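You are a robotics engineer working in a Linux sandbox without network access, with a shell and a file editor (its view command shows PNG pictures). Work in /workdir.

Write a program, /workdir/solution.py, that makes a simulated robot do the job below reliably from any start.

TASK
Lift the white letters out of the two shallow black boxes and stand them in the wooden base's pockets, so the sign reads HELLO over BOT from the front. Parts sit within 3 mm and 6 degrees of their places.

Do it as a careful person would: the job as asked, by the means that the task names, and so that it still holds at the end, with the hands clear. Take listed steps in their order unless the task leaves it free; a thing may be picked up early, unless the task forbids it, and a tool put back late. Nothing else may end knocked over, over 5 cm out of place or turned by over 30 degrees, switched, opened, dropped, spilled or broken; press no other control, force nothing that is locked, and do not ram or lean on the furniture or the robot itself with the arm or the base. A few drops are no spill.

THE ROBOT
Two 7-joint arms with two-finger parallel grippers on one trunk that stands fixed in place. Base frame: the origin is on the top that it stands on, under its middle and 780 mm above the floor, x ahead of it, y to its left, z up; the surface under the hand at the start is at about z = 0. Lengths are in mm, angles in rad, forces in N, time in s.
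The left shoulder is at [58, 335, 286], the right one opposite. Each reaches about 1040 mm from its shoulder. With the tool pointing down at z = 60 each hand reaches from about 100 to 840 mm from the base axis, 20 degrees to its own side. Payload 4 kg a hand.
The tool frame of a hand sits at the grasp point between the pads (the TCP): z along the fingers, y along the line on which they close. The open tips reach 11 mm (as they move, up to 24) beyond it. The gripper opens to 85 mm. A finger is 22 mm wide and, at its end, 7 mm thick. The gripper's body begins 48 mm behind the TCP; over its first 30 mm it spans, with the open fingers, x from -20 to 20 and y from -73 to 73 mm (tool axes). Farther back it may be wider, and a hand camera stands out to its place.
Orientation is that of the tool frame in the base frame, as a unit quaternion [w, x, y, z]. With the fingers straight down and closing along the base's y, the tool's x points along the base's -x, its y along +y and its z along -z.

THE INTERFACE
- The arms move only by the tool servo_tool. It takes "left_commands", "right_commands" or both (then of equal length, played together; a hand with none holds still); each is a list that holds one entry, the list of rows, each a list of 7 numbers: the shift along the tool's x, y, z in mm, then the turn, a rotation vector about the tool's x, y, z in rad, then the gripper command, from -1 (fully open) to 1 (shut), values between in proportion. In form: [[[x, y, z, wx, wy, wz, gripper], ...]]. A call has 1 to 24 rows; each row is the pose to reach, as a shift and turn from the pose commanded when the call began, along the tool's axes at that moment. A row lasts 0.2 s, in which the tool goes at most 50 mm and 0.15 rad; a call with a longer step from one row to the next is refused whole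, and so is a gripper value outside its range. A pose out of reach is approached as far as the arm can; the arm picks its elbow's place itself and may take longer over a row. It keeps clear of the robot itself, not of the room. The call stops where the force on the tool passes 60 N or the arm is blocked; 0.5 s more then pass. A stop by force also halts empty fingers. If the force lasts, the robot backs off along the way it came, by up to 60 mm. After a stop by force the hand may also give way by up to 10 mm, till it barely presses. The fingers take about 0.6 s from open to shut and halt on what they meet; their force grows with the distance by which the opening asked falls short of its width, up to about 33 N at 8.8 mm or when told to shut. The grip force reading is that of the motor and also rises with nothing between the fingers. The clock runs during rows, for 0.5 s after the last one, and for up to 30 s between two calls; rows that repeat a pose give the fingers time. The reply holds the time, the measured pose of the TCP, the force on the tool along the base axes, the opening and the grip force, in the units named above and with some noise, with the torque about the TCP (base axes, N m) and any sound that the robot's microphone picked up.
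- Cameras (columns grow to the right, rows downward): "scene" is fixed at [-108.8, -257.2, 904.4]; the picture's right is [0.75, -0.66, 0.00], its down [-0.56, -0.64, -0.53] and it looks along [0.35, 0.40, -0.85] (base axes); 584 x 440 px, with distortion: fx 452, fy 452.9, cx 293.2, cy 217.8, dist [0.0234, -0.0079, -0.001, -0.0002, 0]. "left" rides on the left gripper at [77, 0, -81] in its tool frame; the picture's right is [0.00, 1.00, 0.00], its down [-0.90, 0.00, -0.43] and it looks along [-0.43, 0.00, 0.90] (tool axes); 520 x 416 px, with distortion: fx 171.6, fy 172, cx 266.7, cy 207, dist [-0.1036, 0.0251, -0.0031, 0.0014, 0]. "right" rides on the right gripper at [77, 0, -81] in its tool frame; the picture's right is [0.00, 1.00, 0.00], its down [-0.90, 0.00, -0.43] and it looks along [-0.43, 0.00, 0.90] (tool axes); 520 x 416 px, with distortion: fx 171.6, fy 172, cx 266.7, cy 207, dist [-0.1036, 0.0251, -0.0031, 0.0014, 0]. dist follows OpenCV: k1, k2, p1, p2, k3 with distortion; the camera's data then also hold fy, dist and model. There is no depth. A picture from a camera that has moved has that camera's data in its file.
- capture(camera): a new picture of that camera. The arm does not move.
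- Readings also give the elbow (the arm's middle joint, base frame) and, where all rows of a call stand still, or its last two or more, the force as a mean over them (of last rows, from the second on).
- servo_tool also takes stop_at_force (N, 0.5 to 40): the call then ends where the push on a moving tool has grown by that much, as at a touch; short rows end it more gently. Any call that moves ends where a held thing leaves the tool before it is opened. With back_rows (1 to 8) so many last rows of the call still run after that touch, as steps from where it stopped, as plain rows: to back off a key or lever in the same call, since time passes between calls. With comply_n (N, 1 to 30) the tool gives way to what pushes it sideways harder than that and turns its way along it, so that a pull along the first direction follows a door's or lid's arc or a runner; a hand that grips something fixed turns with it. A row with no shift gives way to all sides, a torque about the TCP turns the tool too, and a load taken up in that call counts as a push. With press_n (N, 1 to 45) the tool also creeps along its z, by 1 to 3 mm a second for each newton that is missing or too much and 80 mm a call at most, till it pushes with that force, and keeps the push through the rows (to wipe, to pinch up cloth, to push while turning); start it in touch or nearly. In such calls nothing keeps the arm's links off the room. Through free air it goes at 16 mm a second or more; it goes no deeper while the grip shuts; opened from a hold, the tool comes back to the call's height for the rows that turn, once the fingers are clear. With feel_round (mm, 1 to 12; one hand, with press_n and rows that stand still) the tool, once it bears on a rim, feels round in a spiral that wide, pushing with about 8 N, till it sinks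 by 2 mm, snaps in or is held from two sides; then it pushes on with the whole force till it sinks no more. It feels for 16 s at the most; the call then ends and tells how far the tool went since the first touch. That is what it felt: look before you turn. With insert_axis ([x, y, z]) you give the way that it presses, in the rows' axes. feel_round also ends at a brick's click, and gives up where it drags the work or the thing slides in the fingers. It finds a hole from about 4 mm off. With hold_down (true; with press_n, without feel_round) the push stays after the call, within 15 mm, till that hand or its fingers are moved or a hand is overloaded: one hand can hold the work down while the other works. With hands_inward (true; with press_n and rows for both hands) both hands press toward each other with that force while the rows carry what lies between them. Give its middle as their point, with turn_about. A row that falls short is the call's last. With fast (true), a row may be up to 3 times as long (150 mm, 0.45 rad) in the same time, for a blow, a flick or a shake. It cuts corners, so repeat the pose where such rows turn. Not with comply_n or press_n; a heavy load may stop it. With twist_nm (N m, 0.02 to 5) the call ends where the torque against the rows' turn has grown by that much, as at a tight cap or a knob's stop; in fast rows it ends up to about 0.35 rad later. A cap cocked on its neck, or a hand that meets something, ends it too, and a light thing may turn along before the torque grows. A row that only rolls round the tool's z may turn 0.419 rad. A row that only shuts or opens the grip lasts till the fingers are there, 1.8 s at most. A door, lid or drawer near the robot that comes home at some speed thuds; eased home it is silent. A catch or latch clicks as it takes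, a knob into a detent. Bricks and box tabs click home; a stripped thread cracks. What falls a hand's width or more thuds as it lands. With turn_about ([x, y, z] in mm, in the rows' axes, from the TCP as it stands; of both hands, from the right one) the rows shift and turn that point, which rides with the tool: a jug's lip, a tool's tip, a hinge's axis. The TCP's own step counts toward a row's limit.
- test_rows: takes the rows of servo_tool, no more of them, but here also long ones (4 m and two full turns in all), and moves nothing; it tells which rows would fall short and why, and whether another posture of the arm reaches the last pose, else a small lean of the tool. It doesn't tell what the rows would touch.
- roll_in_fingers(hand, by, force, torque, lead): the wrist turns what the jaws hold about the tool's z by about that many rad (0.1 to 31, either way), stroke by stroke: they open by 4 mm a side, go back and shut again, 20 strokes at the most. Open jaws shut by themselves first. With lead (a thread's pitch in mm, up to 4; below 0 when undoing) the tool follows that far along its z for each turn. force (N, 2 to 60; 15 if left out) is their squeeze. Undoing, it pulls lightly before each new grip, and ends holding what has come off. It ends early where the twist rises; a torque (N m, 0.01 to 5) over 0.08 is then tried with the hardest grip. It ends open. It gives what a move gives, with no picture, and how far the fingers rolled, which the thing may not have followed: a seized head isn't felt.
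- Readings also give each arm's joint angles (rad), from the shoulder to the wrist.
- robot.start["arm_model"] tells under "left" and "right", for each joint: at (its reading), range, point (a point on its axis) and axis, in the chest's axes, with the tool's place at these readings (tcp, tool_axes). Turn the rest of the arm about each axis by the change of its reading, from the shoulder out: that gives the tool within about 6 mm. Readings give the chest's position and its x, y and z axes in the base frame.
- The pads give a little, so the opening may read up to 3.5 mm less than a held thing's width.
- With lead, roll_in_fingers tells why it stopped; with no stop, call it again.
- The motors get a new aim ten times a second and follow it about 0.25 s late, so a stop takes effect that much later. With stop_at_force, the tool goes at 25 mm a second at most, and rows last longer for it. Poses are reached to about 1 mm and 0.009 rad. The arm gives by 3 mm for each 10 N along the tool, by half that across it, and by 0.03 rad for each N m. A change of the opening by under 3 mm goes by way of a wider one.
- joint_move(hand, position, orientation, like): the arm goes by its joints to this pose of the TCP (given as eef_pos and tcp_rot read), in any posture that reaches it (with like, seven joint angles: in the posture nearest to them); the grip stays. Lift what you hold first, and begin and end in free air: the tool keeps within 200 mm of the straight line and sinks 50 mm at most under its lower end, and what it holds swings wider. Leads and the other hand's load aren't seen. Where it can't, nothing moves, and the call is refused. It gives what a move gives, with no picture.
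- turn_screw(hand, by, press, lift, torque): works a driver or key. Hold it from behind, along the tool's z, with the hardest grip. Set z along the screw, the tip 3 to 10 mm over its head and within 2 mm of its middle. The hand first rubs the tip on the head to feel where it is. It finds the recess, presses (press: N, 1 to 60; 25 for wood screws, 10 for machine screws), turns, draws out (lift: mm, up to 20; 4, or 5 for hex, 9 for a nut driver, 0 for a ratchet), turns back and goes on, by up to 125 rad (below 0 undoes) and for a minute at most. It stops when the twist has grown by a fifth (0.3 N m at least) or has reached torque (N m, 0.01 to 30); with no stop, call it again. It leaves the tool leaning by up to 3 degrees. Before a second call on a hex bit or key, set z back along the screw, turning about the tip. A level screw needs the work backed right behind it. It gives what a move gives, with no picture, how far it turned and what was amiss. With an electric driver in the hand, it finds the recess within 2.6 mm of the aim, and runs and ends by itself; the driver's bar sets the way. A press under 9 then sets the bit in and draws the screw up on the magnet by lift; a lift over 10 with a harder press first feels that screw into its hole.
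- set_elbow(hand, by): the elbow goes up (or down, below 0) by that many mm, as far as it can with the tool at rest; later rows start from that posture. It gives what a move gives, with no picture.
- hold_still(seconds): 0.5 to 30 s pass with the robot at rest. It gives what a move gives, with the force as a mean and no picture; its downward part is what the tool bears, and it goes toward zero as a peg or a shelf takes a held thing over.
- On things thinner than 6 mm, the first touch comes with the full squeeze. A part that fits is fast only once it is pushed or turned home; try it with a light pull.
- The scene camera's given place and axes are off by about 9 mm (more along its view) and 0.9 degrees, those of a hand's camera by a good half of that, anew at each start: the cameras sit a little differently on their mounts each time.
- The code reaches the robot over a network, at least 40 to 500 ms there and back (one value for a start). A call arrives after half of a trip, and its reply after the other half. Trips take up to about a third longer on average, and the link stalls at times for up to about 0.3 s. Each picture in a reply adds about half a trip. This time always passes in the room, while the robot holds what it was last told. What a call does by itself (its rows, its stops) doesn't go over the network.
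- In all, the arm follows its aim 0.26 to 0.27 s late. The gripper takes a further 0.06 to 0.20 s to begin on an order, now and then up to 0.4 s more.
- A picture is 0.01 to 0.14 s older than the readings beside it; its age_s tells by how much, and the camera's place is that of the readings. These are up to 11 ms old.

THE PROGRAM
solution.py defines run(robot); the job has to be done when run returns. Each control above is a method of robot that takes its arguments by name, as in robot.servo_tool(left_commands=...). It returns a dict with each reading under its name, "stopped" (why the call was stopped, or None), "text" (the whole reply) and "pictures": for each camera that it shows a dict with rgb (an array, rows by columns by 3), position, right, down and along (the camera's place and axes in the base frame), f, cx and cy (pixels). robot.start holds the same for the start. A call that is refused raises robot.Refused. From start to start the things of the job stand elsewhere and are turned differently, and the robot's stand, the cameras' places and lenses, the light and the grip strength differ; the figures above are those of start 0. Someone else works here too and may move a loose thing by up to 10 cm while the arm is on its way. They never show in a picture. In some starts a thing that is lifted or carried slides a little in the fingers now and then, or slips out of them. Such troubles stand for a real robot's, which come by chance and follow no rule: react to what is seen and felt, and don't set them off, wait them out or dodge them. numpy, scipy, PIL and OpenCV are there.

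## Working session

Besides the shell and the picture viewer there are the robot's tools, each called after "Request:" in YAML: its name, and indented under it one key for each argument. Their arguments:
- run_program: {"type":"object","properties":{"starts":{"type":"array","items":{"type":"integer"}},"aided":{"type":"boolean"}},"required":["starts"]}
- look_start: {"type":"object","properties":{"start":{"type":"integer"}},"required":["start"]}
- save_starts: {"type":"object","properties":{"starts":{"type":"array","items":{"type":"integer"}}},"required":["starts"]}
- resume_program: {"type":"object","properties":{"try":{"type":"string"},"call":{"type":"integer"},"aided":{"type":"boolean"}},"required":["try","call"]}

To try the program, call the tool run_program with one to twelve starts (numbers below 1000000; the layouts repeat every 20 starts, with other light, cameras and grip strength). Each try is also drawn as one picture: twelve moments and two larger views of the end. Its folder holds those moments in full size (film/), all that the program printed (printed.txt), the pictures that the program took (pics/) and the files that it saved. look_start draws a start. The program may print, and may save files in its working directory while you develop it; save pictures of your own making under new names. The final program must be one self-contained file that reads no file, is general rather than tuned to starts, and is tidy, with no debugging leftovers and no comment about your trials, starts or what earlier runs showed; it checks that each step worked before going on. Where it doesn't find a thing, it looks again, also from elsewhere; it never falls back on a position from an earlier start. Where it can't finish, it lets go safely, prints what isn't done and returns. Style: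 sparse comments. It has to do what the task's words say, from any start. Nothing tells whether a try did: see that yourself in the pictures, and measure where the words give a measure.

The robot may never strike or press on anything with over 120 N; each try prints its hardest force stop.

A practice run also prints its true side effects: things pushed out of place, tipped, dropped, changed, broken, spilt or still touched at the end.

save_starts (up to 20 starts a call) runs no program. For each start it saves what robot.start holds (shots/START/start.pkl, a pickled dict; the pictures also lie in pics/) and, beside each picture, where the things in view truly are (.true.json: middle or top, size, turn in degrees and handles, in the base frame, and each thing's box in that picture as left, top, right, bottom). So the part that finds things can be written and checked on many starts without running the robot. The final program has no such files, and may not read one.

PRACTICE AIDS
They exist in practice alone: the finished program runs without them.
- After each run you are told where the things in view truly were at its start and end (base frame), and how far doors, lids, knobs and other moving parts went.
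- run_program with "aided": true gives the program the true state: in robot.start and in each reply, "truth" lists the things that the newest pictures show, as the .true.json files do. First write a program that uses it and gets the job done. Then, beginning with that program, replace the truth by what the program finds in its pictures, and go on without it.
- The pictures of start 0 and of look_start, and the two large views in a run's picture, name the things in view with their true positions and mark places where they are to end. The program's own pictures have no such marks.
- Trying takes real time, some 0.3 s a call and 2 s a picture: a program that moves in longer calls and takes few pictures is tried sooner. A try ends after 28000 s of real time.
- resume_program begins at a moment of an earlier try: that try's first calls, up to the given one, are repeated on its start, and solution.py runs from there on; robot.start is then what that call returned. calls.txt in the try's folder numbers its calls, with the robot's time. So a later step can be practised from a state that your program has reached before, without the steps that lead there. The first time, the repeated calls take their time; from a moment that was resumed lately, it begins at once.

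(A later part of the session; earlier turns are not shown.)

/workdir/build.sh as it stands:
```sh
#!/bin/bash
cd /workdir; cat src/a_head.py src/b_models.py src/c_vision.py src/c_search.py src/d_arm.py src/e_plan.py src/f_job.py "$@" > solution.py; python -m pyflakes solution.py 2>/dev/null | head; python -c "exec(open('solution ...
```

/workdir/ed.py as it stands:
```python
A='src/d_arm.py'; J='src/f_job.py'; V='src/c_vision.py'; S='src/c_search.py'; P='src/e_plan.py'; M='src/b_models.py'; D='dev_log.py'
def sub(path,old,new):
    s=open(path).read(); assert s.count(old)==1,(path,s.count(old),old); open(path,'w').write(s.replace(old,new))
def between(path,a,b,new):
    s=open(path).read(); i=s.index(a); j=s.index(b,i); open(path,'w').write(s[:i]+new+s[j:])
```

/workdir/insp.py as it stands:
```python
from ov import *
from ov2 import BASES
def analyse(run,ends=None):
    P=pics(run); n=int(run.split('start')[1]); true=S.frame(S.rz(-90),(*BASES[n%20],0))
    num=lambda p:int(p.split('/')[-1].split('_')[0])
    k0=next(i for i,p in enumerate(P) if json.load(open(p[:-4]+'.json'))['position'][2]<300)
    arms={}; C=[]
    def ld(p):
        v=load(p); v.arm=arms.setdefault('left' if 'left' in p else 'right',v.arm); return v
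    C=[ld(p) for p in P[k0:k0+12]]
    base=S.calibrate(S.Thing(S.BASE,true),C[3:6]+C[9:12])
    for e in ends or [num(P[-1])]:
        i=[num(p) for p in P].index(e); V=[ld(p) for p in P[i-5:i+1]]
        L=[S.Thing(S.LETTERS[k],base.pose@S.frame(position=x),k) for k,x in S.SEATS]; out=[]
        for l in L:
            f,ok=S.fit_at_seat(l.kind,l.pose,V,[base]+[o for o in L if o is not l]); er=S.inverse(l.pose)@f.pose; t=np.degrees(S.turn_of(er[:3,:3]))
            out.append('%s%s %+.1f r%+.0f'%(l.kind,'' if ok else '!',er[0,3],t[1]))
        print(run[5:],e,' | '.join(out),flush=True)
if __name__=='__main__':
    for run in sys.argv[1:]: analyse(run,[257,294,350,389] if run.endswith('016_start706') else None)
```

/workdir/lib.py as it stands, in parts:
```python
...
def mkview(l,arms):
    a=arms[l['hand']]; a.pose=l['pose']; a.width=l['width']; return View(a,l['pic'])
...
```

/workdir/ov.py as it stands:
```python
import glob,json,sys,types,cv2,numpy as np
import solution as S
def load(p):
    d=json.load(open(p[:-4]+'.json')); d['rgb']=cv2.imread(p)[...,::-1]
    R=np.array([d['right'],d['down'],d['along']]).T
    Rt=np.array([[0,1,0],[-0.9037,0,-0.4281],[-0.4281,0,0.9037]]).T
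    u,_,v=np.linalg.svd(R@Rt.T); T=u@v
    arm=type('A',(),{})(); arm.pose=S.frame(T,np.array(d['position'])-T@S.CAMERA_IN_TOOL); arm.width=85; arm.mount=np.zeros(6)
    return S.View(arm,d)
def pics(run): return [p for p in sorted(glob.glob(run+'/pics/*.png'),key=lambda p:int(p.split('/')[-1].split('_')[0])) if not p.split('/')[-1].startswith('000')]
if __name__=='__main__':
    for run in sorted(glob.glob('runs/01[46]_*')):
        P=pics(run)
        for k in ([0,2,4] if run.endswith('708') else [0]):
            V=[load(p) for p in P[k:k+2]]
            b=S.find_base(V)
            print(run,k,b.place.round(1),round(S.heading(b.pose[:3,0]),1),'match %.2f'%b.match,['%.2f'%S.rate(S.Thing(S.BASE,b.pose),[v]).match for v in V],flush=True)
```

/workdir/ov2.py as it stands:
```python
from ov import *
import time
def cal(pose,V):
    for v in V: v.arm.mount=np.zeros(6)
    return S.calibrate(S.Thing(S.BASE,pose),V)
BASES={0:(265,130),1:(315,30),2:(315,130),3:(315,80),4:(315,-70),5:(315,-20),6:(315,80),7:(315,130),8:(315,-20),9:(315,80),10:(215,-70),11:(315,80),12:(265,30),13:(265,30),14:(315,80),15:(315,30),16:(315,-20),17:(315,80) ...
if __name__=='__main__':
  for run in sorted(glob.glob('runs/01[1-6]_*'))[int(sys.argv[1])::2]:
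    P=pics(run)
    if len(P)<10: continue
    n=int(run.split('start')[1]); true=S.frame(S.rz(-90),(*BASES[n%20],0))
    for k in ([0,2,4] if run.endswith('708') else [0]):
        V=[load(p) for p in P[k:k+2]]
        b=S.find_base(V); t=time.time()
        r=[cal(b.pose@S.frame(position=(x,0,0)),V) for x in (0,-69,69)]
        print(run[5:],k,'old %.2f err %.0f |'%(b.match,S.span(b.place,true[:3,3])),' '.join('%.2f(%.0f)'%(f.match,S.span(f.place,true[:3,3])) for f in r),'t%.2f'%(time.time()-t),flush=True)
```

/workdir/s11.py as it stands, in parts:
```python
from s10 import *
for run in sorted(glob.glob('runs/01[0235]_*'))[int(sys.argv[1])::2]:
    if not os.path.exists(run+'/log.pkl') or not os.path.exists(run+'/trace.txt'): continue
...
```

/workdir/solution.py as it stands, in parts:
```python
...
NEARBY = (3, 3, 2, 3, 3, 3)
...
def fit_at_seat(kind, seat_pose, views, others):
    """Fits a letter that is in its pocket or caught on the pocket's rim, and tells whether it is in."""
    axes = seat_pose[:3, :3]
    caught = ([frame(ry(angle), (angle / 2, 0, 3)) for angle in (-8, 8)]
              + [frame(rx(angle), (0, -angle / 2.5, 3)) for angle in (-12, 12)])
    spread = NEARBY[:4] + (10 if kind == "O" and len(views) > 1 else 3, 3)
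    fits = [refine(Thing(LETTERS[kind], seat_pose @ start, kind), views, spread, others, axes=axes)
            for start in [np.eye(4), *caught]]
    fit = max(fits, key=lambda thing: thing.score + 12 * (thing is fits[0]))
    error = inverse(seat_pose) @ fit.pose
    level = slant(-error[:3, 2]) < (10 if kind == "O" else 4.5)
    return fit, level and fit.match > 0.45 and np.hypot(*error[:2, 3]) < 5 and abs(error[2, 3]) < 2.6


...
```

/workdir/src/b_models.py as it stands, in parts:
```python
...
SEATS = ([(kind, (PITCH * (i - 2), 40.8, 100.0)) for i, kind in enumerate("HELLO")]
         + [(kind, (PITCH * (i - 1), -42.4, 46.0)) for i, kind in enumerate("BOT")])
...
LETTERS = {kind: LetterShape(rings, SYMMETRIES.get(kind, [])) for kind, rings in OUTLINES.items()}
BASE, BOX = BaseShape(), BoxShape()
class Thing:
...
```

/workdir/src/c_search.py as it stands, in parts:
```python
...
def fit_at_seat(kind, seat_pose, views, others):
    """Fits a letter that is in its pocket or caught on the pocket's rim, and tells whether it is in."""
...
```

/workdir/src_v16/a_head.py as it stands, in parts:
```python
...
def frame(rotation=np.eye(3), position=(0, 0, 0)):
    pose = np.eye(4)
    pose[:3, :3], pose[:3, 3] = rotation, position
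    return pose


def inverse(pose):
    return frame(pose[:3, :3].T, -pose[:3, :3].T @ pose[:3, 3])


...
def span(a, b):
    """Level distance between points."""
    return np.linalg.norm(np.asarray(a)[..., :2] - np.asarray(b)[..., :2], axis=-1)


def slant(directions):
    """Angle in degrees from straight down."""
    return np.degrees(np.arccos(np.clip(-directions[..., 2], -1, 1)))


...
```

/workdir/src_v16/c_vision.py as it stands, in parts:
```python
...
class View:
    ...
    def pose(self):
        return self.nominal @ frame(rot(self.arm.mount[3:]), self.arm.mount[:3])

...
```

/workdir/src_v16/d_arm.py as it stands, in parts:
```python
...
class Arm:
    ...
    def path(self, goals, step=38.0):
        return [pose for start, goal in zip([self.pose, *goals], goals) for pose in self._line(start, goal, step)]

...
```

```bash
cd /workdir && (python insp.py runs/011_* runs/012_* > o0.txt 2>&1 & python insp.py runs/014_* runs/013_start5{06,10,20,22,24,33,39} runs/015_start5{40,45,48,52,54} > o1.txt 2>&1; wait); cat o0.txt o1.txt | cut -c1-170; python - <<'E'
import pickle
L=pickle.load(open('/workdir/runs/013_start531/log.pkl','rb'))
seen=set()
for l in L:
    for t in l['truth'] or []:
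        k=tuple(sorted(t))
        if k not in seen: seen.add(k); print(t)
E
```

```text
011_start400 261 H +0.8 r+1 | E +0.5 r+1 | L +0.7 r-0 | L +1.3 r-0 | O +2.0 r+2 | B +0.1 r+1 | O +1.9 r-0 | T +1.1 r-1
011_start402 259 H -1.3 r+0 | E -0.6 r+0 | L -0.2 r-0 | L +0.6 r-1 | O +0.0 r-3 | B -0.3 r+0 | O -1.2 r+0 | T -0.6 r-1
011_start403 256 H -0.8 r-0 | E -0.8 r+0 | L +0.4 r-0 | L +1.3 r-1 | O +0.5 r-5 | B -0.5 r-0 | O +0.6 r-3 | T +1.0 r-0
011_start405 251 H -1.2 r+0 | E -0.5 r+0 | L +0.1 r-0 | L -0.1 r-1 | O -0.9 r+0 | B +0.1 r+1 | O +0.2 r+1 | T -0.3 r-0
011_start408 251 H -0.9 r-1 | E +0.1 r-0 | L -0.6 r-1 | L +0.9 r-1 | O -0.5 r-2 | B +0.5 r+1 | O +0.5 r+2 | T +0.7 r-1
011_start412 282 H -0.1 r+0 | E -0.5 r+0 | L -0.6 r-0 | L +0.8 r-1 | O -0.0 r-0 | B -0.9 r-0 | O +0.6 r-1 | T -0.3 r-1
011_start415 305 H -0.2 r+0 | E +0.3 r+0 | L -0.8 r-0 | L +0.3 r-0 | O +0.8 r-2 | B +2.3 r+0 | O -0.3 r-0 | T +1.1 r-0
011_start418 241 H -1.2 r-0 | E +0.1 r+0 | L +0.4 r-0 | L -0.6 r-0 | O -0.3 r-1 | B -1.2 r+1 | O +0.4 r-0 | T +1.1 r-0
012_start501 275 H +0.0 r+0 | E +0.6 r+0 | L +0.5 r-0 | L +0.5 r-0 | O -0.0 r-1 | B +0.5 r+1 | O +0.9 r+1 | T +0.6 r-1
012_start504 354 H -1.0 r+1 | E +0.4 r+1 | L +1.1 r-0 | L +1.3 r-1 | O -0.0 r-0 | B +0.2 r-1 | O +0.7 r-2 | T +0.7 r-1
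012_start506 576 H! +0.0 r+0 | E! +0.0 r+0 | L +0.1 r+1 | L +1.0 r-0 | O! +0.3 r-12 | B +1.7 r-0 | O +0.7 r-2 | T +0.4 r-0
012_start507 433 H +0.1 r+0 | E -0.5 r+0 | L +0.4 r-1 | L +0.2 r-0 | O +0.6 r-5 | B -0.2 r+0 | O +0.9 r+1 | T -0.4 r-0
012_start509 336 H -1.0 r+1 | E +0.5 r+1 | L +0.0 r+1 | L -0.4 r-0 | O -0.5 r-1 | B -1.0 r-2 | O +1.4 r-2 | T +0.4 r-1
012_start510 127 H! -0.9 r+0 | E! -1.4 r-1 | L! -0.5 r-0 | L! +6.3 r+8 | O! -0.5 r-5 | B! -0.2 r-0 | O +0.0 r+1 | T +0.5 r+0
012_start513 416 H +0.6 r+0 | E -0.7 r+0 | L -0.8 r-0 | L -0.3 r-1 | O -0.1 r-1 | B -1.0 r-0 | O -0.6 r+1 | T -0.2 r-1
012_start517 313 H +0.1 r+0 | E +0.3 r+0 | L -0.1 r-0 | L +0.7 r-0 | O -0.1 r-1 | B -1.0 r+0 | O +0.9 r-1 | T -0.5 r-1
014_start601 255 H -0.5 r+1 | E -0.8 r-0 | L +0.8 r+0 | L +0.4 r-0 | O -1.7 r+2 | B -1.2 r+0 | O -0.0 r-2 | T -0.1 r-1
014_start604 303 H -0.0 r+1 | E +0.6 r+0 | L +0.9 r+0 | L +0.8 r-0 | O +0.8 r-3 | B -0.1 r+0 | O -0.3 r+0 | T -0.3 r-0
014_start606 295 H -0.1 r+0 | E -0.7 r+0 | L +0.7 r-1 | L +0.8 r-1 | O +0.1 r-3 | B -0.3 r-0 | O -1.0 r+0 | T -0.3 r-1
014_start607 264 H -1.2 r+1 | E -0.8 r+1 | L +0.3 r+0 | L -0.3 r-0 | O +0.1 r+0 | B -0.7 r-0 | O -0.8 r-2 | T +0.6 r-1
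014_start609 258 H -0.5 r+1 | E +1.3 r+1 | L +1.2 r+1 | L +1.2 r-1 | O -0.2 r+0 | B -0.3 r-1 | O -0.7 r-1 | T +0.2 r-1
014_start610 248 H -0.0 r+1 | E +0.2 r+0 | L +0.7 r-0 | L +0.4 r-1 | O -0.1 r-2 | B -0.1 r+1 | O +0.7 r+5 | T -0.1 r-0
014_start611 248 H -0.4 r+0 | E +0.0 r+0 | L +0.2 r-1 | L +0.9 r-1 | O +0.4 r-1 | B -1.0 r-0 | O -1.6 r+1 | T +0.7 r-1
014_start613 263 H +0.1 r-0 | E +0.3 r+0 | L +0.5 r-0 | L +0.8 r-1 | O +0.7 r+0 | B -1.3 r+1 | O -0.3 r+2 | T +0.0 r-0
013_start506 302 H +0.3 r+0 | E +0.4 r+0 | L +0.4 r-0 | L -0.4 r-1 | O +0.5 r-1 | B -0.4 r+0 | O -0.1 r-0 | T -0.7 r-0
013_start510 201 H +0.2 r+0 | E +0.2 r+0 | L! +2.9 r+9 | L! +4.0 r+8 | O! +0.0 r+0 | B +0.5 r-0 | O -1.3 r-1 | T! +0.0 r+0
013_start520 531 H -1.0 r+1 | E +0.5 r+0 | L -0.0 r+0 | L -0.3 r-0 | O -1.8 r+2 | B +0.7 r+1 | O +1.2 r-3 | T -0.9 r-1
013_start522 449 H -0.5 r+0 | E +0.7 r+0 | L +0.7 r-0 | L +0.0 r-1 | O -0.2 r-1 | B -0.4 r-0 | O +1.7 r-3 | T -0.2 r-1
013_start524 333 H -0.1 r-0 | E -0.5 r+0 | L -0.8 r-1 | L -0.4 r-1 | O -0.4 r-0 | B -0.4 r+0 | O -1.5 r+1 | T +0.8 r-0
013_start533 434 H +0.4 r-0 | E -0.2 r+0 | L +0.4 r-1 | L -0.2 r-1 | O -1.3 r+1 | B -1.4 r+0 | O +0.3 r-2 | T +0.4 r-0
013_start539 322 H -0.1 r+0 | E +0.2 r+0 | L -0.5 r-0 | L -0.2 r-0 | O +0.6 r-1 | B +0.1 r+0 | O +0.5 r+1 | T +0.7 r-1
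015_start540 376 H -1.6 r+0 | E +0.4 r+0 | L -0.4 r-0 | L +1.0 r-1 | O -1.3 r-1 | B -1.4 r+1 | O -1.2 r-0 | T -0.1 r-1
015_start545 326 H -0.3 r+0 | E +0.3 r+0 | L -0.9 r-0 | L -0.0 r-0 | O +1.4 r-3 | B +0.9 r-0 | O -1.5 r-1 | T -0.2 r-0
015_start548 354 H -0.9 r-0 | E -0.8 r-0 | L -0.2 r-0 | L +0.7 r-1 | O -0.2 r-2 | B -1.1 r+1 | O +0.4 r+3 | T -0.3 r-0
015_start552 413 H -0.4 r+0 | E -1.0 r+0 | L +0.6 r-0 | L -0.1 r-1 | O -0.3 r-1 | B -0.3 r-1 | O -1.8 r-1 | T -0.8 r-0
015_start554 405 H -0.7 r+0 | E +0.8 r+0 | L +0.2 r-0 | L +0.2 r-1 | O +0.5 r-1 | B -0.3 r-0 | O +0.8 r-0 | T +1.1 r-1
{'name': 'letter h', 'centre': [345.0, -262.0, 66.0], 'size': [57.0, 34.0, 60.0], 'yaw': 29.0, 'tilt': 0, 'foot_top_z': [36.0, 96.0]}
```

```bash
cd /workdir && cat > oroll.py <<'E'
from lib import *
import os
rows=[]
for run in sorted(glob.glob('runs/01[0235]_*')):
    if not os.path.exists(run+'/log.pkl'): continue
    L,arms=load(run[5:])
    I=[l for l in L if 'inspect' in l['tag']]
    for i in range(0,len(I)-5,6):
        G=I[i:i+6]
        for l in G: arms[l['hand']].mount=l['mount'] if 'mount' in l else arms[l['hand']].mount
        V=[mkview(l,arms) for l in G]; base=Thing(BASE,G[0]['base'])
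        Ls=[Thing(LETTERS[k],base.pose@frame(position=x),k) for k,x in SEATS]
        T=[t for l in G for t in l['truth'] or [] if t['name']=='letter o']
        for l in Ls:
            if l.kind!='O': continue
            t=[t for t in T if span(t['centre'],l.place)<10]
            if not t: continue
            f,ok=fit_at_seat('O',l.pose,V,[base]+[o for o in Ls if o is not l]); er=inverse(l.pose)@f.pose
            rows.append((t[0]['tilt'],round(float(slant(-er[:3,2])),1),run[5:],t[0]['foot_top_z']))
for r in sorted(rows): print(*r)
E
python - <<'E'
import pickle
L=pickle.load(open('/workdir/runs/013_start520/log.pkl','rb')); print(L[-1].keys(),L[-1]['tag'])
E
python oroll.py | column -c 200
```

```text
dict_keys(['n', 'tag', 'hand', 'pic', 'truth', 'pose', 'width', 'keys', 'now', 'base', 'boxes', 'letters', 'held', 'hold', 'missing', 'mounts']) look<inspect<advancebash: column: command not found
Exception ignored on flushing sys.stdout:
BrokenPipeError: [Errno 32] Broken pipe
```

```bash
cd /workdir && grep -n "mounts" dev_log.py; sed -i "s/for l in G: arms\[l\['hand'\]\].mount=.*/for h,m in (G[0]['mounts'].items() if isinstance(G[0]['mounts'],dict) else zip(('left','right'),G[0]['mounts'])): arms[h].mount=m/" oroll.py && python oroll.py | awk '{printf "%s/%s ", $1,$2; if ($1>3||$2>3.5) printf "(%s) ", $3}'
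```

```text
14:    return dict(base=sc.base.pose,boxes=[b.pose for b in sc.boxes],letters=[(l.kind,l.pose,l.seat) for l in sc.letters],held=j.held and j.held.kind,hold=j.hold,missing=list(j.missing),mounts={a.name:a.mount for a in j.arms})
0/0.2 0/0.2 0/0.3 0/0.3 0/0.4 0/0.4 0/0.4 0/0.5 0/0.5 0/0.5 0/0.6 0/0.6 0/0.6 0/0.7 0/0.7 0/0.7 0/0.7 0/0.8 0/0.8 0/0.9 0/0.9 0/0.9 0/1.0 0/1.0 0/1.0 0/1.0 0/1.0 0/1.1 0/1.1 0/1.1 0/1.1 0/1.1 0/1.2 0/1.3 0/1.4 0/1.4 0/1.5 0/1.5 0/1.5 0/1.6 0/1.7 0/1.7 0/1.7 0/1.7 0/1.8 0/1.8 0/2.0 0/2.0 0/2.1 0/2.2 0/2.2 0/2.3 0/2.4 0/2.7 0/3.0 0/3.2 0/3.4 0/4.6 (012_start507) 163/15.8 (012_start506) 164/14.6 (012_start506) 164/15.5 (012_start506) 164/17.1 (010_start315) 180/0.9 (012_start501) 180/2.6 (010_start315) 
```

```bash
cd /workdir && python - <<'E'
from ed import *
sub(S,'''    spread = NEARBY[:4] + (10 if kind == "O" and len(views) > 1 else 3, 3)
''','''
    # The O can roll in its pocket, and it takes several views to tell by how much.
    roll, most_lean = (3, 4.5) if kind != "O" else (10, 5.5) if len(views) > 1 else (3, 10)
    spread = NEARBY[:4] + (roll, 3)
''')
sub(S,'''    level = slant(-error[:3, 2]) < (10 if kind == "O" else 4.5)
''','''    level = slant(-error[:3, 2]) < most_lean
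''')
E
./build.sh; sed -n '/^def fit_at_seat/,/^def fit_in_hand/p' solution.py; python - <<'E'
import json,cv2,numpy as np
from ov import pics
rows=[]
for run in ('701','707','709'):
    P=pics('runs/016_start'+run); pos=[np.array(json.load(open(p[:-4]+'.json'))['position']) for p in P]
    later=[i for i in range(14,len(P)-2) if all(abs(pos[i+k][2]-262)<2 for k in range(3))][0]
    same=[i for i in range(2,14) if ('left' in P[i])==('left' in P[later])][:3]
    i,j=min(((i,j) for i in same for j in range(later,later+3)),key=lambda ij:np.linalg.norm(pos[ij[0]]-pos[ij[1]]))
    ims=[]
    for k in (i,later-1,j):
        im=cv2.resize(cv2.imread(P[k])[30:300,110:420],(465,405)); cv2.putText(im,run+' '+P[k].split('/')[-1],(4,20),0,.6,(0,255,255),2); ims.append(im)
    rows.append(np.hstack(ims))
cv2.imwrite('moved.png',np.vstack(rows))
E
```

```text
1510 solution.py
def fit_at_seat(kind, seat_pose, views, others):
    """Fits a letter that is in its pocket or caught on the pocket's rim, and tells whether it is in."""
    axes = seat_pose[:3, :3]
    caught = ([frame(ry(angle), (angle / 2, 0, 3)) for angle in (-8, 8)]
              + [frame(rx(angle), (0, -angle / 2.5, 3)) for angle in (-12, 12)])

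    # The O can roll in its pocket, and it takes several views to tell by how much.
    roll, most_lean = (3, 4.5) if kind != "O" else (10, 5.5) if len(views) > 1 else (3, 10)
    spread = NEARBY[:4] + (roll, 3)
    fits = [refine(Thing(LETTERS[kind], seat_pose @ start, kind), views, spread, others, axes=axes)
            for start in [np.eye(4), *caught]]
    fit = max(fits, key=lambda thing: thing.score + 12 * (thing is fits[0]))
    error = inverse(seat_pose) @ fit.pose
    level = slant(-error[:3, 2]) < most_lean
    return fit, level and fit.match > 0.45 and np.hypot(*error[:2, 3]) < 5 and abs(error[2, 3]) < 2.6


def fit_in_hand(letter, view, others):
```

View /workdir/moved.png

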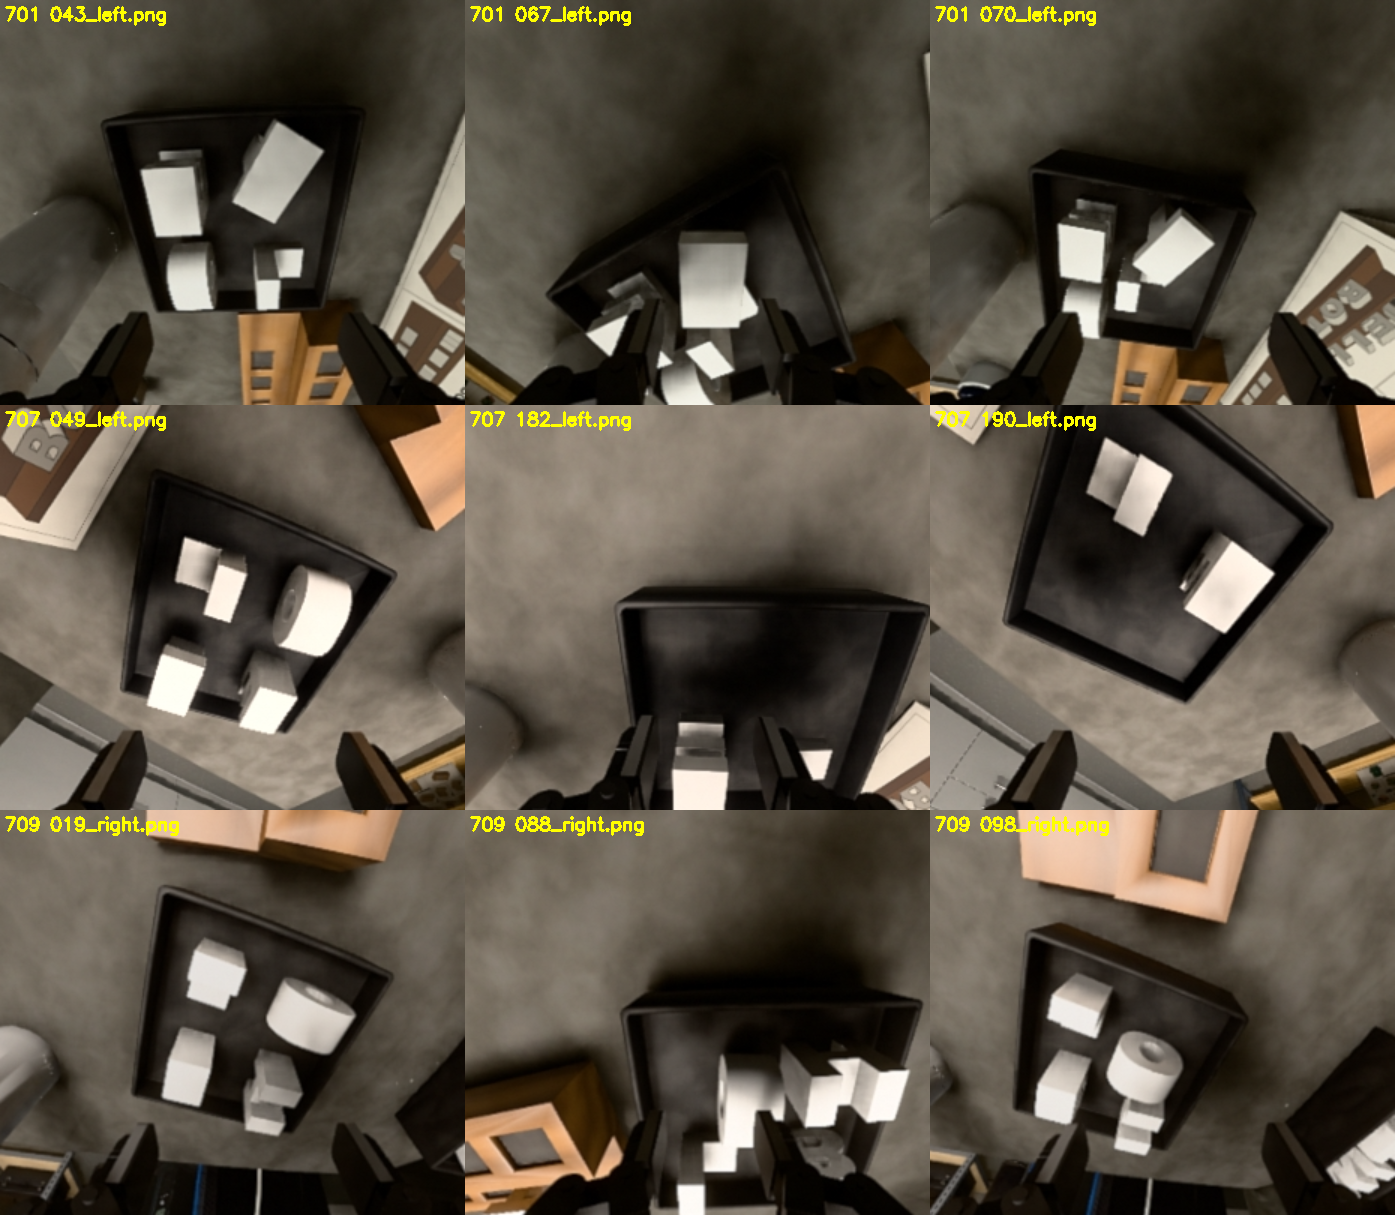

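```bash
cd /workdir && cp solution.py solution_v17.py && rm -rf src_v17 && cp -r src src_v17 && md5sum solution.py && awk 'length>120' solution.py | wc -l
```

```text
5c232f6fba0629203a65e5befd001880  solution.py
0
```

Request:
run_program:
  starts: [710,711,712,713,714,715,716,717,718,719]

```text
start 710: the program ran to its end; ended at 488 s after 213 calls; force stops 0; side effects: none; picture: runs/017_start710/film.png
truly, at the start (base frame, mm): letter h middle [263.0, -472.0, 66.0], turned -95.0 degrees; letter e middle [206.0, 304.0, 66.0], turned -86.0 degrees; letter l middle [190.0, -357.0, 66.0], turned -117.0 degrees; letter l middle [282.0, 212.0, 66.0], turned -10.0 degrees; letter o middle [202.0, 201.0, 66.0], turned -86.0 degrees; letter b middle [202.0, -456.0, 66.0], turned 11.0 degrees; letter o middle [273.0, -386.0, 66.0], turned -9.0 degrees; letter t middle [282.0, 288.0, 66.0], turned -92.0 degrees; letter w middle [559.0, -484.0, 72.0], turned -101.0 degrees; letter a middle [540.0, -414.0, 72.0], turned -11.0 degrees; small letter s middle [603.0, -430.0, 64.0], turned -14.0 degrees; letter m middle [461.0, -138.0, 30.0], turned -98.0 degrees; letter box middle [566.0, -433.0, 47.0], turned -102.0 degrees; stepped sign base middle [215.0, -70.0, 39.0], turned -90.0 degrees; sign leaflet middle [450.0, 135.0, 133.0], turned -90.0 degrees; letter r middle [541.0, -354.0, 72.0], turned -101.0 degrees
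truly, at the end (base frame, mm): letter h middle [256.0, 69.0, 100.0], turned 90.0 degrees; letter e middle [257.0, -1.0, 100.0], turned -90.0 degrees; letter l middle [256.0, -70.0, 100.0], turned -90.0 degrees; letter l middle [256.0, -140.0, 100.0], turned -90.0 degrees; letter o middle [173.0, -72.0, 46.0], turned -90.0 degrees; letter b middle [172.0, -2.0, 46.0], turned -90.0 degrees; letter o middle [256.0, -207.0, 100.0], turned 90.0 degrees; letter t middle [173.0, -140.0, 46.0], turned -90.0 degrees; shallow letter box middle [227.0, -424.0, 33.0], turned -97.0 degrees
The sign reads HELLO over BOT.

start 711: the program ran to its end; ended at 591 s after 227 calls; force stops 0; side effects: none; picture: runs/017_start711/film.png
truly, at the start (base frame, mm): letter h middle [345.0, -262.0, 66.0], turned 29.0 degrees; letter e middle [231.0, 424.0, 66.0], turned 106.0 degrees; letter l middle [254.0, -224.0, 66.0], turned -67.0 degrees; letter l middle [333.0, 363.0, 66.0], turned 17.0 degrees; letter o middle [254.0, 341.0, 66.0], turned -71.0 degrees; letter b middle [290.0, -302.0, 66.0], turned -64.0 degrees; letter o middle [313.0, -191.0, 66.0], turned -100.0 degrees; letter t middle [309.0, 446.0, 66.0], turned -77.0 degrees; letter a middle [640.0, -264.0, 72.0], turned -11.0 degrees; letter r middle [641.0, -204.0, 72.0], turned -101.0 degrees; letter w middle [659.0, -334.0, 72.0], turned -101.0 degrees; shallow letter box middle [309.0, -246.0, 33.0], turned -65.0 degrees; capital letter s middle [692.0, -218.0, 72.0], turned -105.0 degrees; small letter s middle [703.0, -280.0, 64.0], turned -14.0 degrees; letter box middle [666.0, -283.0, 47.0], turned -102.0 degrees; stepped sign base middle [315.0, 80.0, 39.0], turned -90.0 degrees
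truly, at the end (base frame, mm): letter h middle [356.0, 219.0, 100.0], turned 90.0 degrees; letter e middle [355.0, 149.0, 100.0], turned -90.0 degrees; letter l middle [355.0, 12.0, 100.0], turned -90.0 degrees; letter l middle [356.0, 79.0, 100.0], turned -90.0 degrees; letter o middle [272.0, 80.0, 46.0], turned -90.0 degrees; letter b middle [273.0, 150.0, 46.0], turned -90.0 degrees; letter o middle [355.0, -58.0, 100.0], turned -90.0 degrees; letter t middle [271.0, 12.0, 46.0], turned 90.0 degrees; shallow letter box middle [282.0, 394.0, 33.0], turned -74.0 degrees
The sign reads HELLO over BOT.

start 712: the program ran to its end; ended at 576 s after 236 calls; force stops 0; side effects: none; picture: runs/017_start712/film.png
truly, at the start (base frame, mm): letter h middle [318.0, -318.0, 66.0], turned -87.0 degrees; letter e middle [208.0, 387.0, 66.0], turned 112.0 degrees; letter l middle [234.0, -235.0, 66.0], turned -91.0 degrees; letter l middle [326.0, 340.0, 66.0], turned -55.0 degrees; letter o middle [260.0, 311.0, 66.0], turned -113.0 degrees; letter b middle [240.0, -335.0, 66.0], turned -140.0 degrees; letter o middle [316.0, -233.0, 66.0], turned -1.0 degrees; letter t middle [284.0, 417.0, 66.0], turned -71.0 degrees; letter a middle [590.0, -314.0, 72.0], turned -11.0 degrees; letter w middle [609.0, -384.0, 72.0], turned -101.0 degrees; letter r middle [591.0, -254.0, 72.0], turned -101.0 degrees; sign leaflet middle [500.0, 235.0, 133.0], turned -90.0 degrees; shallow letter box middle [276.0, -277.0, 33.0], turned -89.0 degrees; capital letter s middle [642.0, -268.0, 72.0], turned -105.0 degrees; letter m middle [511.0, -38.0, 30.0], turned -98.0 degrees; small letter s middle [653.0, -330.0, 64.0], turned -14.0 degrees
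truly, at the end (base frame, mm): letter h middle [306.0, 168.0, 100.0], turned -90.0 degrees; letter e middle [307.0, 100.0, 100.0], turned -90.0 degrees; letter l middle [306.0, 30.0, 100.0], turned -90.0 degrees; letter l middle [306.0, -40.0, 100.0], turned -90.0 degrees; letter o middle [223.0, 31.0, 46.0], turned 90.0 degrees; letter b middle [222.0, 100.0, 46.0], turned -90.0 degrees; letter o middle [306.0, -107.0, 100.0], turned 90.0 degrees; letter t middle [223.0, -39.0, 46.0], turned 90.0 degrees; shallow letter box middle [262.0, 362.0, 33.0], turned -68.0 degrees
Retrying: the O is not where it was seen
The sign reads HELLO over BOT.

start 713: the program ran to its end; ended at 548 s after 233 calls; force stops 0; side effects: none; picture: runs/017_start713/film.png
truly, at the start (base frame, mm): letter h middle [294.0, -333.0, 66.0], turned -81.0 degrees; letter e middle [264.0, 402.0, 66.0], turned -135.0 degrees; letter l middle [203.0, -258.0, 66.0], turned -85.0 degrees; letter l middle [307.0, 291.0, 66.0], turned -11.0 degrees; letter o middle [227.0, 326.0, 66.0], turned -87.0 degrees; letter b middle [213.0, -343.0, 66.0], turned -82.0 degrees; letter o middle [284.0, -248.0, 66.0], turned 5.0 degrees; letter t middle [325.0, 375.0, 66.0], turned -105.0 degrees; letter m middle [511.0, -38.0, 30.0], turned -98.0 degrees; sign leaflet middle [500.0, 235.0, 133.0], turned -90.0 degrees; letter a middle [590.0, -314.0, 72.0], turned -11.0 degrees; letter w middle [609.0, -384.0, 72.0], turned -101.0 degrees; letter r middle [591.0, -254.0, 72.0], turned -101.0 degrees; shallow letter box middle [249.0, -296.0, 33.0], turned -83.0 degrees; capital letter s middle [642.0, -268.0, 72.0], turned -105.0 degrees; small letter s middle [653.0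, -330.0, 64.0], turned -14.0 degrees
truly, at the end (base frame, mm): letter h middle [307.0, 168.0, 100.0], turned 90.0 degrees; letter e middle [305.0, 98.0, 100.0], turned -90.0 degrees; letter l middle [306.0, 29.0, 100.0], turned -90.0 degrees; letter l middle [305.0, -40.0, 100.0], turned -90.0 degrees; letter o middle [306.0, -108.0, 100.0], turned 89.0 degrees; letter b middle [223.0, 100.0, 46.0], turned -90.0 degrees; letter o middle [223.0, 31.0, 46.0], turned 89.0 degrees; letter t middle [221.0, -39.0, 46.0], turned 90.0 degrees; shallow letter box middle [276.0, 342.0, 33.0], turned -102.0 degrees
The sign reads HELLO over BOT.

start 714: the program ran to its end; ended at 574 s after 219 calls; force stops 0; side effects: none; picture: runs/017_start714/film.png
truly, at the start (base frame, mm): letter h middle [379.0, -306.0, 66.0], turned -81.0 degrees; letter e middle [235.0, 442.0, 66.0], turned 80.0 degrees; letter l middle [290.0, -216.0, 66.0], turned -82.0 degrees; letter l middle [300.0, 343.0, 66.0], turned -9.0 degrees; letter o middle [207.0, 358.0, 66.0], turned -76.0 degrees; letter b middle [293.0, -304.0, 66.0], turned -46.0 degrees; letter o middle [368.0, -221.0, 66.0], turned 5.0 degrees; letter t middle [315.0, 427.0, 66.0], turned -103.0 degrees; sign leaflet middle [550.0, 285.0, 133.0], turned -90.0 degrees; stepped sign base middle [315.0, 80.0, 39.0], turned -90.0 degrees; shallow letter box middle [333.0, -268.0, 33.0], turned -83.0 degrees; letter m middle [561.0, 12.0, 30.0], turned -98.0 degrees; letter a middle [640.0, -264.0, 72.0], turned -11.0 degrees; letter w middle [659.0, -334.0, 72.0], turned -101.0 degrees; letter r middle [641.0, -204.0, 72.0], turned -101.0 degrees; letter box middle [666.0, -283.0, 47.0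], turned -102.0 degrees
truly, at the end (base frame, mm): letter h middle [356.0, 218.0, 100.0], turned 90.0 degrees; letter e middle [355.0, 150.0, 100.0], turned -90.0 degrees; letter l middle [356.0, 12.0, 100.0], turned -90.0 degrees; letter l middle [357.0, 79.0, 100.0], turned -90.0 degrees; letter o middle [357.0, -56.0, 100.0], turned -91.0 degrees; letter b middle [271.0, 148.0, 46.0], turned -90.0 degrees; letter o middle [272.0, 80.0, 46.0], turned 90.0 degrees; letter t middle [272.0, 11.0, 46.0], turned 90.0 degrees; shallow letter box middle [267.0, 392.0, 33.0], turned -100.0 degrees
The sign reads HELLO over BOT.

start 715: the program ran to its end; ended at 533 s after 222 calls; force stops 0; side effects: none; picture: runs/017_start715/film.png
truly, at the start (base frame, mm): letter h middle [349.0, -328.0, 66.0], turned -81.0 degrees; letter e middle [241.0, 415.0, 66.0], turned 86.0 degrees; letter l middle [257.0, -252.0, 66.0], turned -85.0 degrees; letter l middle [300.0, 298.0, 66.0], turned -19.0 degrees; letter o middle [223.0, 326.0, 66.0], turned -107.0 degrees; letter b middle [279.0, -329.0, 66.0], turned -154.0 degrees; letter o middle [326.0, -246.0, 66.0], turned 122.0 degrees; letter t middle [329.0, 409.0, 66.0], turned -95.0 degrees; letter w middle [659.0, -384.0, 72.0], turned -101.0 degrees; sign leaflet middle [550.0, 235.0, 133.0], turned -90.0 degrees; letter a middle [640.0, -314.0, 72.0], turned -11.0 degrees; stepped sign base middle [315.0, 30.0, 39.0], turned -90.0 degrees; letter m middle [561.0, -38.0, 30.0], turned -98.0 degrees; small letter s middle [703.0, -330.0, 64.0], turned -14.0 degrees; letter r middle [641.0, -254.0, 72.0], turned -101.0 degrees; letter box middle [666.0, -333.0, 47.0], turned -102.0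 degrees
truly, at the end (base frame, mm): letter h middle [355.0, 167.0, 100.0], turned -90.0 degrees; letter e middle [355.0, 98.0, 100.0], turned -90.0 degrees; letter l middle [355.0, -40.0, 100.0], turned -90.0 degrees; letter l middle [355.0, 29.0, 100.0], turned -90.0 degrees; letter o middle [355.0, -107.0, 100.0], turned -90.0 degrees; letter b middle [271.0, 97.0, 46.0], turned -90.0 degrees; letter o middle [271.0, 29.0, 46.0], turned -90.0 degrees; letter t middle [273.0, -39.0, 46.0], turned 90.0 degrees; shallow letter box middle [276.0, 353.0, 33.0], turned -110.0 degrees
The sign reads HELLO over BOT.

start 716: the program ran to its end; ended at 539 s after 222 calls; force stops 0; side effects: none; picture: runs/017_start716/film.png
truly, at the start (base frame, mm): letter h middle [320.0, -395.0, 66.0], turned -109.0 degrees; letter e middle [264.0, 342.0, 66.0], turned 101.0 degrees; letter l middle [265.0, -269.0, 66.0], turned 134.0 degrees; letter l middle [360.0, 273.0, 66.0], turned 12.0 degrees; letter o middle [279.0, 257.0, 66.0], turned -76.0 degrees; letter b middle [244.0, -365.0, 66.0], turned -110.0 degrees; letter o middle [351.0, -315.0, 66.0], turned -23.0 degrees; letter t middle [344.0, 357.0, 66.0], turned -82.0 degrees; letter m middle [561.0, -88.0, 30.0], turned -98.0 degrees; sign leaflet middle [550.0, 185.0, 133.0], turned -90.0 degrees; letter w middle [659.0, -434.0, 72.0], turned -101.0 degrees; letter a middle [640.0, -364.0, 72.0], turned -11.0 degrees; shallow letter box middle [298.0, -340.0, 33.0], turned -111.0 degrees; letter r middle [641.0, -304.0, 72.0], turned -101.0 degrees; stepped sign base middle [315.0, -20.0, 39.0], turned -90.0 degrees; letter box middle [666.0, -383.0, 47.0], turned -102.0 degrees
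truly, at the end (base frame, mm): letter h middle [355.0, 117.0, 100.0], turned 90.0 degrees; letter e middle [356.0, 48.0, 100.0], turned -90.0 degrees; letter l middle [356.0, -88.0, 100.0], turned -90.0 degrees; letter l middle [355.0, -21.0, 100.0], turned -90.0 degrees; letter o middle [273.0, -20.0, 46.0], turned -90.0 degrees; letter b middle [272.0, 49.0, 46.0], turned -89.0 degrees; letter o middle [356.0, -159.0, 100.0], turned 90.0 degrees; letter t middle [273.0, -90.0, 46.0], turned 90.0 degrees
The sign reads HELLO over BOT.

start 717: the program ran to its end; ended at 529 s after 225 calls; force stops 0; side effects: none; picture: runs/017_start717/film.png
truly, at the start (base frame, mm): letter h middle [316.0, -271.0, 66.0], turned 34.0 degrees; letter e middle [188.0, 415.0, 66.0], turned -169.0 degrees; letter l middle [245.0, -211.0, 66.0], turned -86.0 degrees; letter l middle [295.0, 378.0, 66.0], turned 16.0 degrees; letter o middle [215.0, 357.0, 66.0], turned -72.0 degrees; letter b middle [254.0, -297.0, 66.0], turned -83.0 degrees; letter o middle [327.0, -203.0, 66.0], turned 4.0 degrees; letter t middle [272.0, 461.0, 66.0], turned -78.0 degrees; stepped sign base middle [315.0, 80.0, 39.0], turned -90.0 degrees; shallow letter box middle [291.0, -250.0, 33.0], turned -84.0 degrees; sign leaflet middle [550.0, 285.0, 133.0], turned -90.0 degrees; letter a middle [640.0, -264.0, 72.0], turned -11.0 degrees; letter m middle [561.0, 12.0, 30.0], turned -98.0 degrees; letter r middle [641.0, -204.0, 72.0], turned -101.0 degrees; letter w middle [659.0, -334.0, 72.0], turned -101.0 degrees; capital letter s middle [692.0, -218.0, 72.0], turned -105.0 degrees
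truly, at the end (base frame, mm): letter h middle [355.0, 219.0, 100.0], turned 90.0 degrees; letter e middle [355.0, 149.0, 100.0], turned -90.0 degrees; letter l middle [355.0, 80.0, 100.0], turned -90.0 degrees; letter l middle [356.0, 11.0, 100.0], turned -89.0 degrees; letter o middle [271.0, 80.0, 46.0], turned -90.0 degrees; letter b middle [271.0, 149.0, 46.0], turned -90.0 degrees; letter o middle [355.0, -56.0, 100.0], turned 90.0 degrees; letter t middle [272.0, 11.0, 46.0], turned 90.0 degrees; shallow letter box middle [244.0, 409.0, 33.0], turned -75.0 degrees
The sign reads HELLO over BOT.

start 718: the program ran to its end; ended at 651 s after 267 calls; force stops 0; side effects: none; picture: runs/017_start718/film.png
truly, at the start (base frame, mm): letter h middle [272.0, -347.0, 66.0], turned 164.0 degrees; letter e middle [272.0, 379.0, 66.0], turned 103.0 degrees; letter l middle [231.0, -246.0, 66.0], turned -144.0 degrees; letter l middle [365.0, 322.0, 66.0], turned -129.0 degrees; letter o middle [292.0, 295.0, 66.0], turned -74.0 degrees; letter b middle [207.0, -326.0, 66.0], turned -115.0 degrees; letter o middle [296.0, -274.0, 66.0], turned -80.0 degrees; letter t middle [352.0, 397.0, 66.0], turned -80.0 degrees; letter m middle [561.0, -38.0, 30.0], turned -98.0 degrees; letter w middle [659.0, -384.0, 72.0], turned -101.0 degrees; sign leaflet middle [550.0, 235.0, 133.0], turned -90.0 degrees; letter a middle [640.0, -314.0, 72.0], turned -11.0 degrees; letter r middle [641.0, -254.0, 72.0], turned -101.0 degrees; stepped sign base middle [315.0, 30.0, 39.0], turned -90.0 degrees; shallow letter box middle [262.0, -305.0, 33.0], turned -116.0 degrees; capital letter s middle [692.0, -268.0, 72.0], turned -105.0 degrees
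truly, at the end (base frame, mm): letter h middle [355.0, 169.0, 100.0], turned -90.0 degrees; letter e middle [355.0, 99.0, 100.0], turned -90.0 degrees; letter l middle [356.0, -38.0, 100.0], turned -90.0 degrees; letter l middle [356.0, 29.0, 100.0], turned -90.0 degrees; letter o middle [271.0, 30.0, 46.0], turned -90.0 degrees; letter b middle [272.0, 99.0, 46.0], turned -91.0 degrees; letter o middle [355.0, -108.0, 100.0], turned 90.0 degrees; letter t middle [273.0, -39.0, 46.0], turned -90.0 degrees
Retrying: the O is not where it was seen
The sign reads HELLO over BOT.

start 719: the program ran to its end; ended at 7 s after 6 calls; force stops 0; side effects: none; picture: runs/017_start719/film.png
truly, at the start (base frame, mm): letter h middle [372.0, -432.0, 66.0], turned -96.0 degrees; letter e middle [211.0, 295.0, 66.0], turned 91.0 degrees; letter l middle [273.0, -394.0, 66.0], turned -74.0 degrees; letter l middle [294.0, 210.0, 66.0], turned 2.0 degrees; letter o middle [212.0, 209.0, 66.0], turned -86.0 degrees; letter b middle [293.0, -456.0, 66.0], turned -14.0 degrees; letter o middle [351.0, -368.0, 66.0], turned 16.0 degrees; letter t middle [274.0, 271.0, 66.0], turned 164.0 degrees; letter m middle [561.0, -138.0, 30.0], turned -98.0 degrees; shallow letter box middle [325.0, -422.0, 33.0], turned -72.0 degrees; letter a middle [640.0, -414.0, 72.0], turned -11.0 degrees; sign leaflet middle [550.0, 135.0, 133.0], turned -90.0 degrees; letter w middle [659.0, -484.0, 72.0], turned -101.0 degrees; letter r middle [641.0, -354.0, 72.0], turned -101.0 degrees; stepped sign base middle [315.0, -70.0, 39.0], turned -90.0 degrees; letter box middle [666.0, -433.0, 47.0], turned -102.0 degrees
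truly, at the end (base frame, mm): letter h middle [372.0, -432.0, 66.0], turned -96.0 degrees; letter e middle [211.0, 295.0, 66.0], turned 91.0 degrees; letter l middle [273.0, -394.0, 66.0], turned -74.0 degrees; letter l middle [294.0, 210.0, 66.0], turned 2.0 degrees; letter o middle [212.0, 209.0, 66.0], turned -86.0 degrees; letter b middle [293.0, -456.0, 66.0], turned -14.0 degrees; letter o middle [351.0, -368.0, 66.0], turned 16.0 degrees; letter t middle [274.0, 271.0, 66.0], turned 164.0 degrees; shallow letter box middle [325.0, -422.0, 33.0], turned -72.0 degrees; letter a middle [640.0, -414.0, 72.0], turned -11.0 degrees; letter w middle [659.0, -484.0, 72.0], turned -101.0 degrees; letter r middle [641.0, -354.0, 72.0], turned -101.0 degrees; letter m middle [561.0, -138.0, 30.0], turned -98.0 degrees; letter box middle [666.0, -433.0, 47.0], turned -102.0 degrees; capital letter s middle [692.0, -368.0, 72.0], turned -105.0 degrees; small letter s middle [703.0, -430.0, 64.0], turned -14.0 degrees
Retrying: the left arm did not arrive (out of reach)
Retrying: the left arm did not arrive (out of reach)
Retrying: the left arm did not arrive (out of reach)
Retrying: the left arm did not arrive (out of reach)
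Retrying: the left arm did not arrive (out of reach)
Stopped: the left arm did not arrive (out of reach)
Not done: the H of HELLO, the E of HELLO, the L of HELLO, the L of HELLO, the O of HELLO, the B of BOT, the O of BOT, the T of BOT
```

Request:
save_starts:
  starts: [719]

```text
shots/719: start.pkl, pics/000_scene.true.json, pics/000_right.true.json, pics/000_left.true.json
```

```bash
cd /workdir && cat runs/017_start719/calls.txt; ls runs/017_start719/pics shots
```

```text
1 1.5 s servo_tool
2 2.5 s servo_tool
3 3.5 s servo_tool
4 4.5 s servo_tool
5 5.5 s servo_tool
6 6.4 s servo_tool
runs/017_start719/pics:
000_left.json
000_left.png
000_right.json
000_right.png
000_scene.json
000_scene.png

shots:
0
1
10
11
12
13
14
15
16
17
18
19
2
3
4
5
6
7
719
8
9
```

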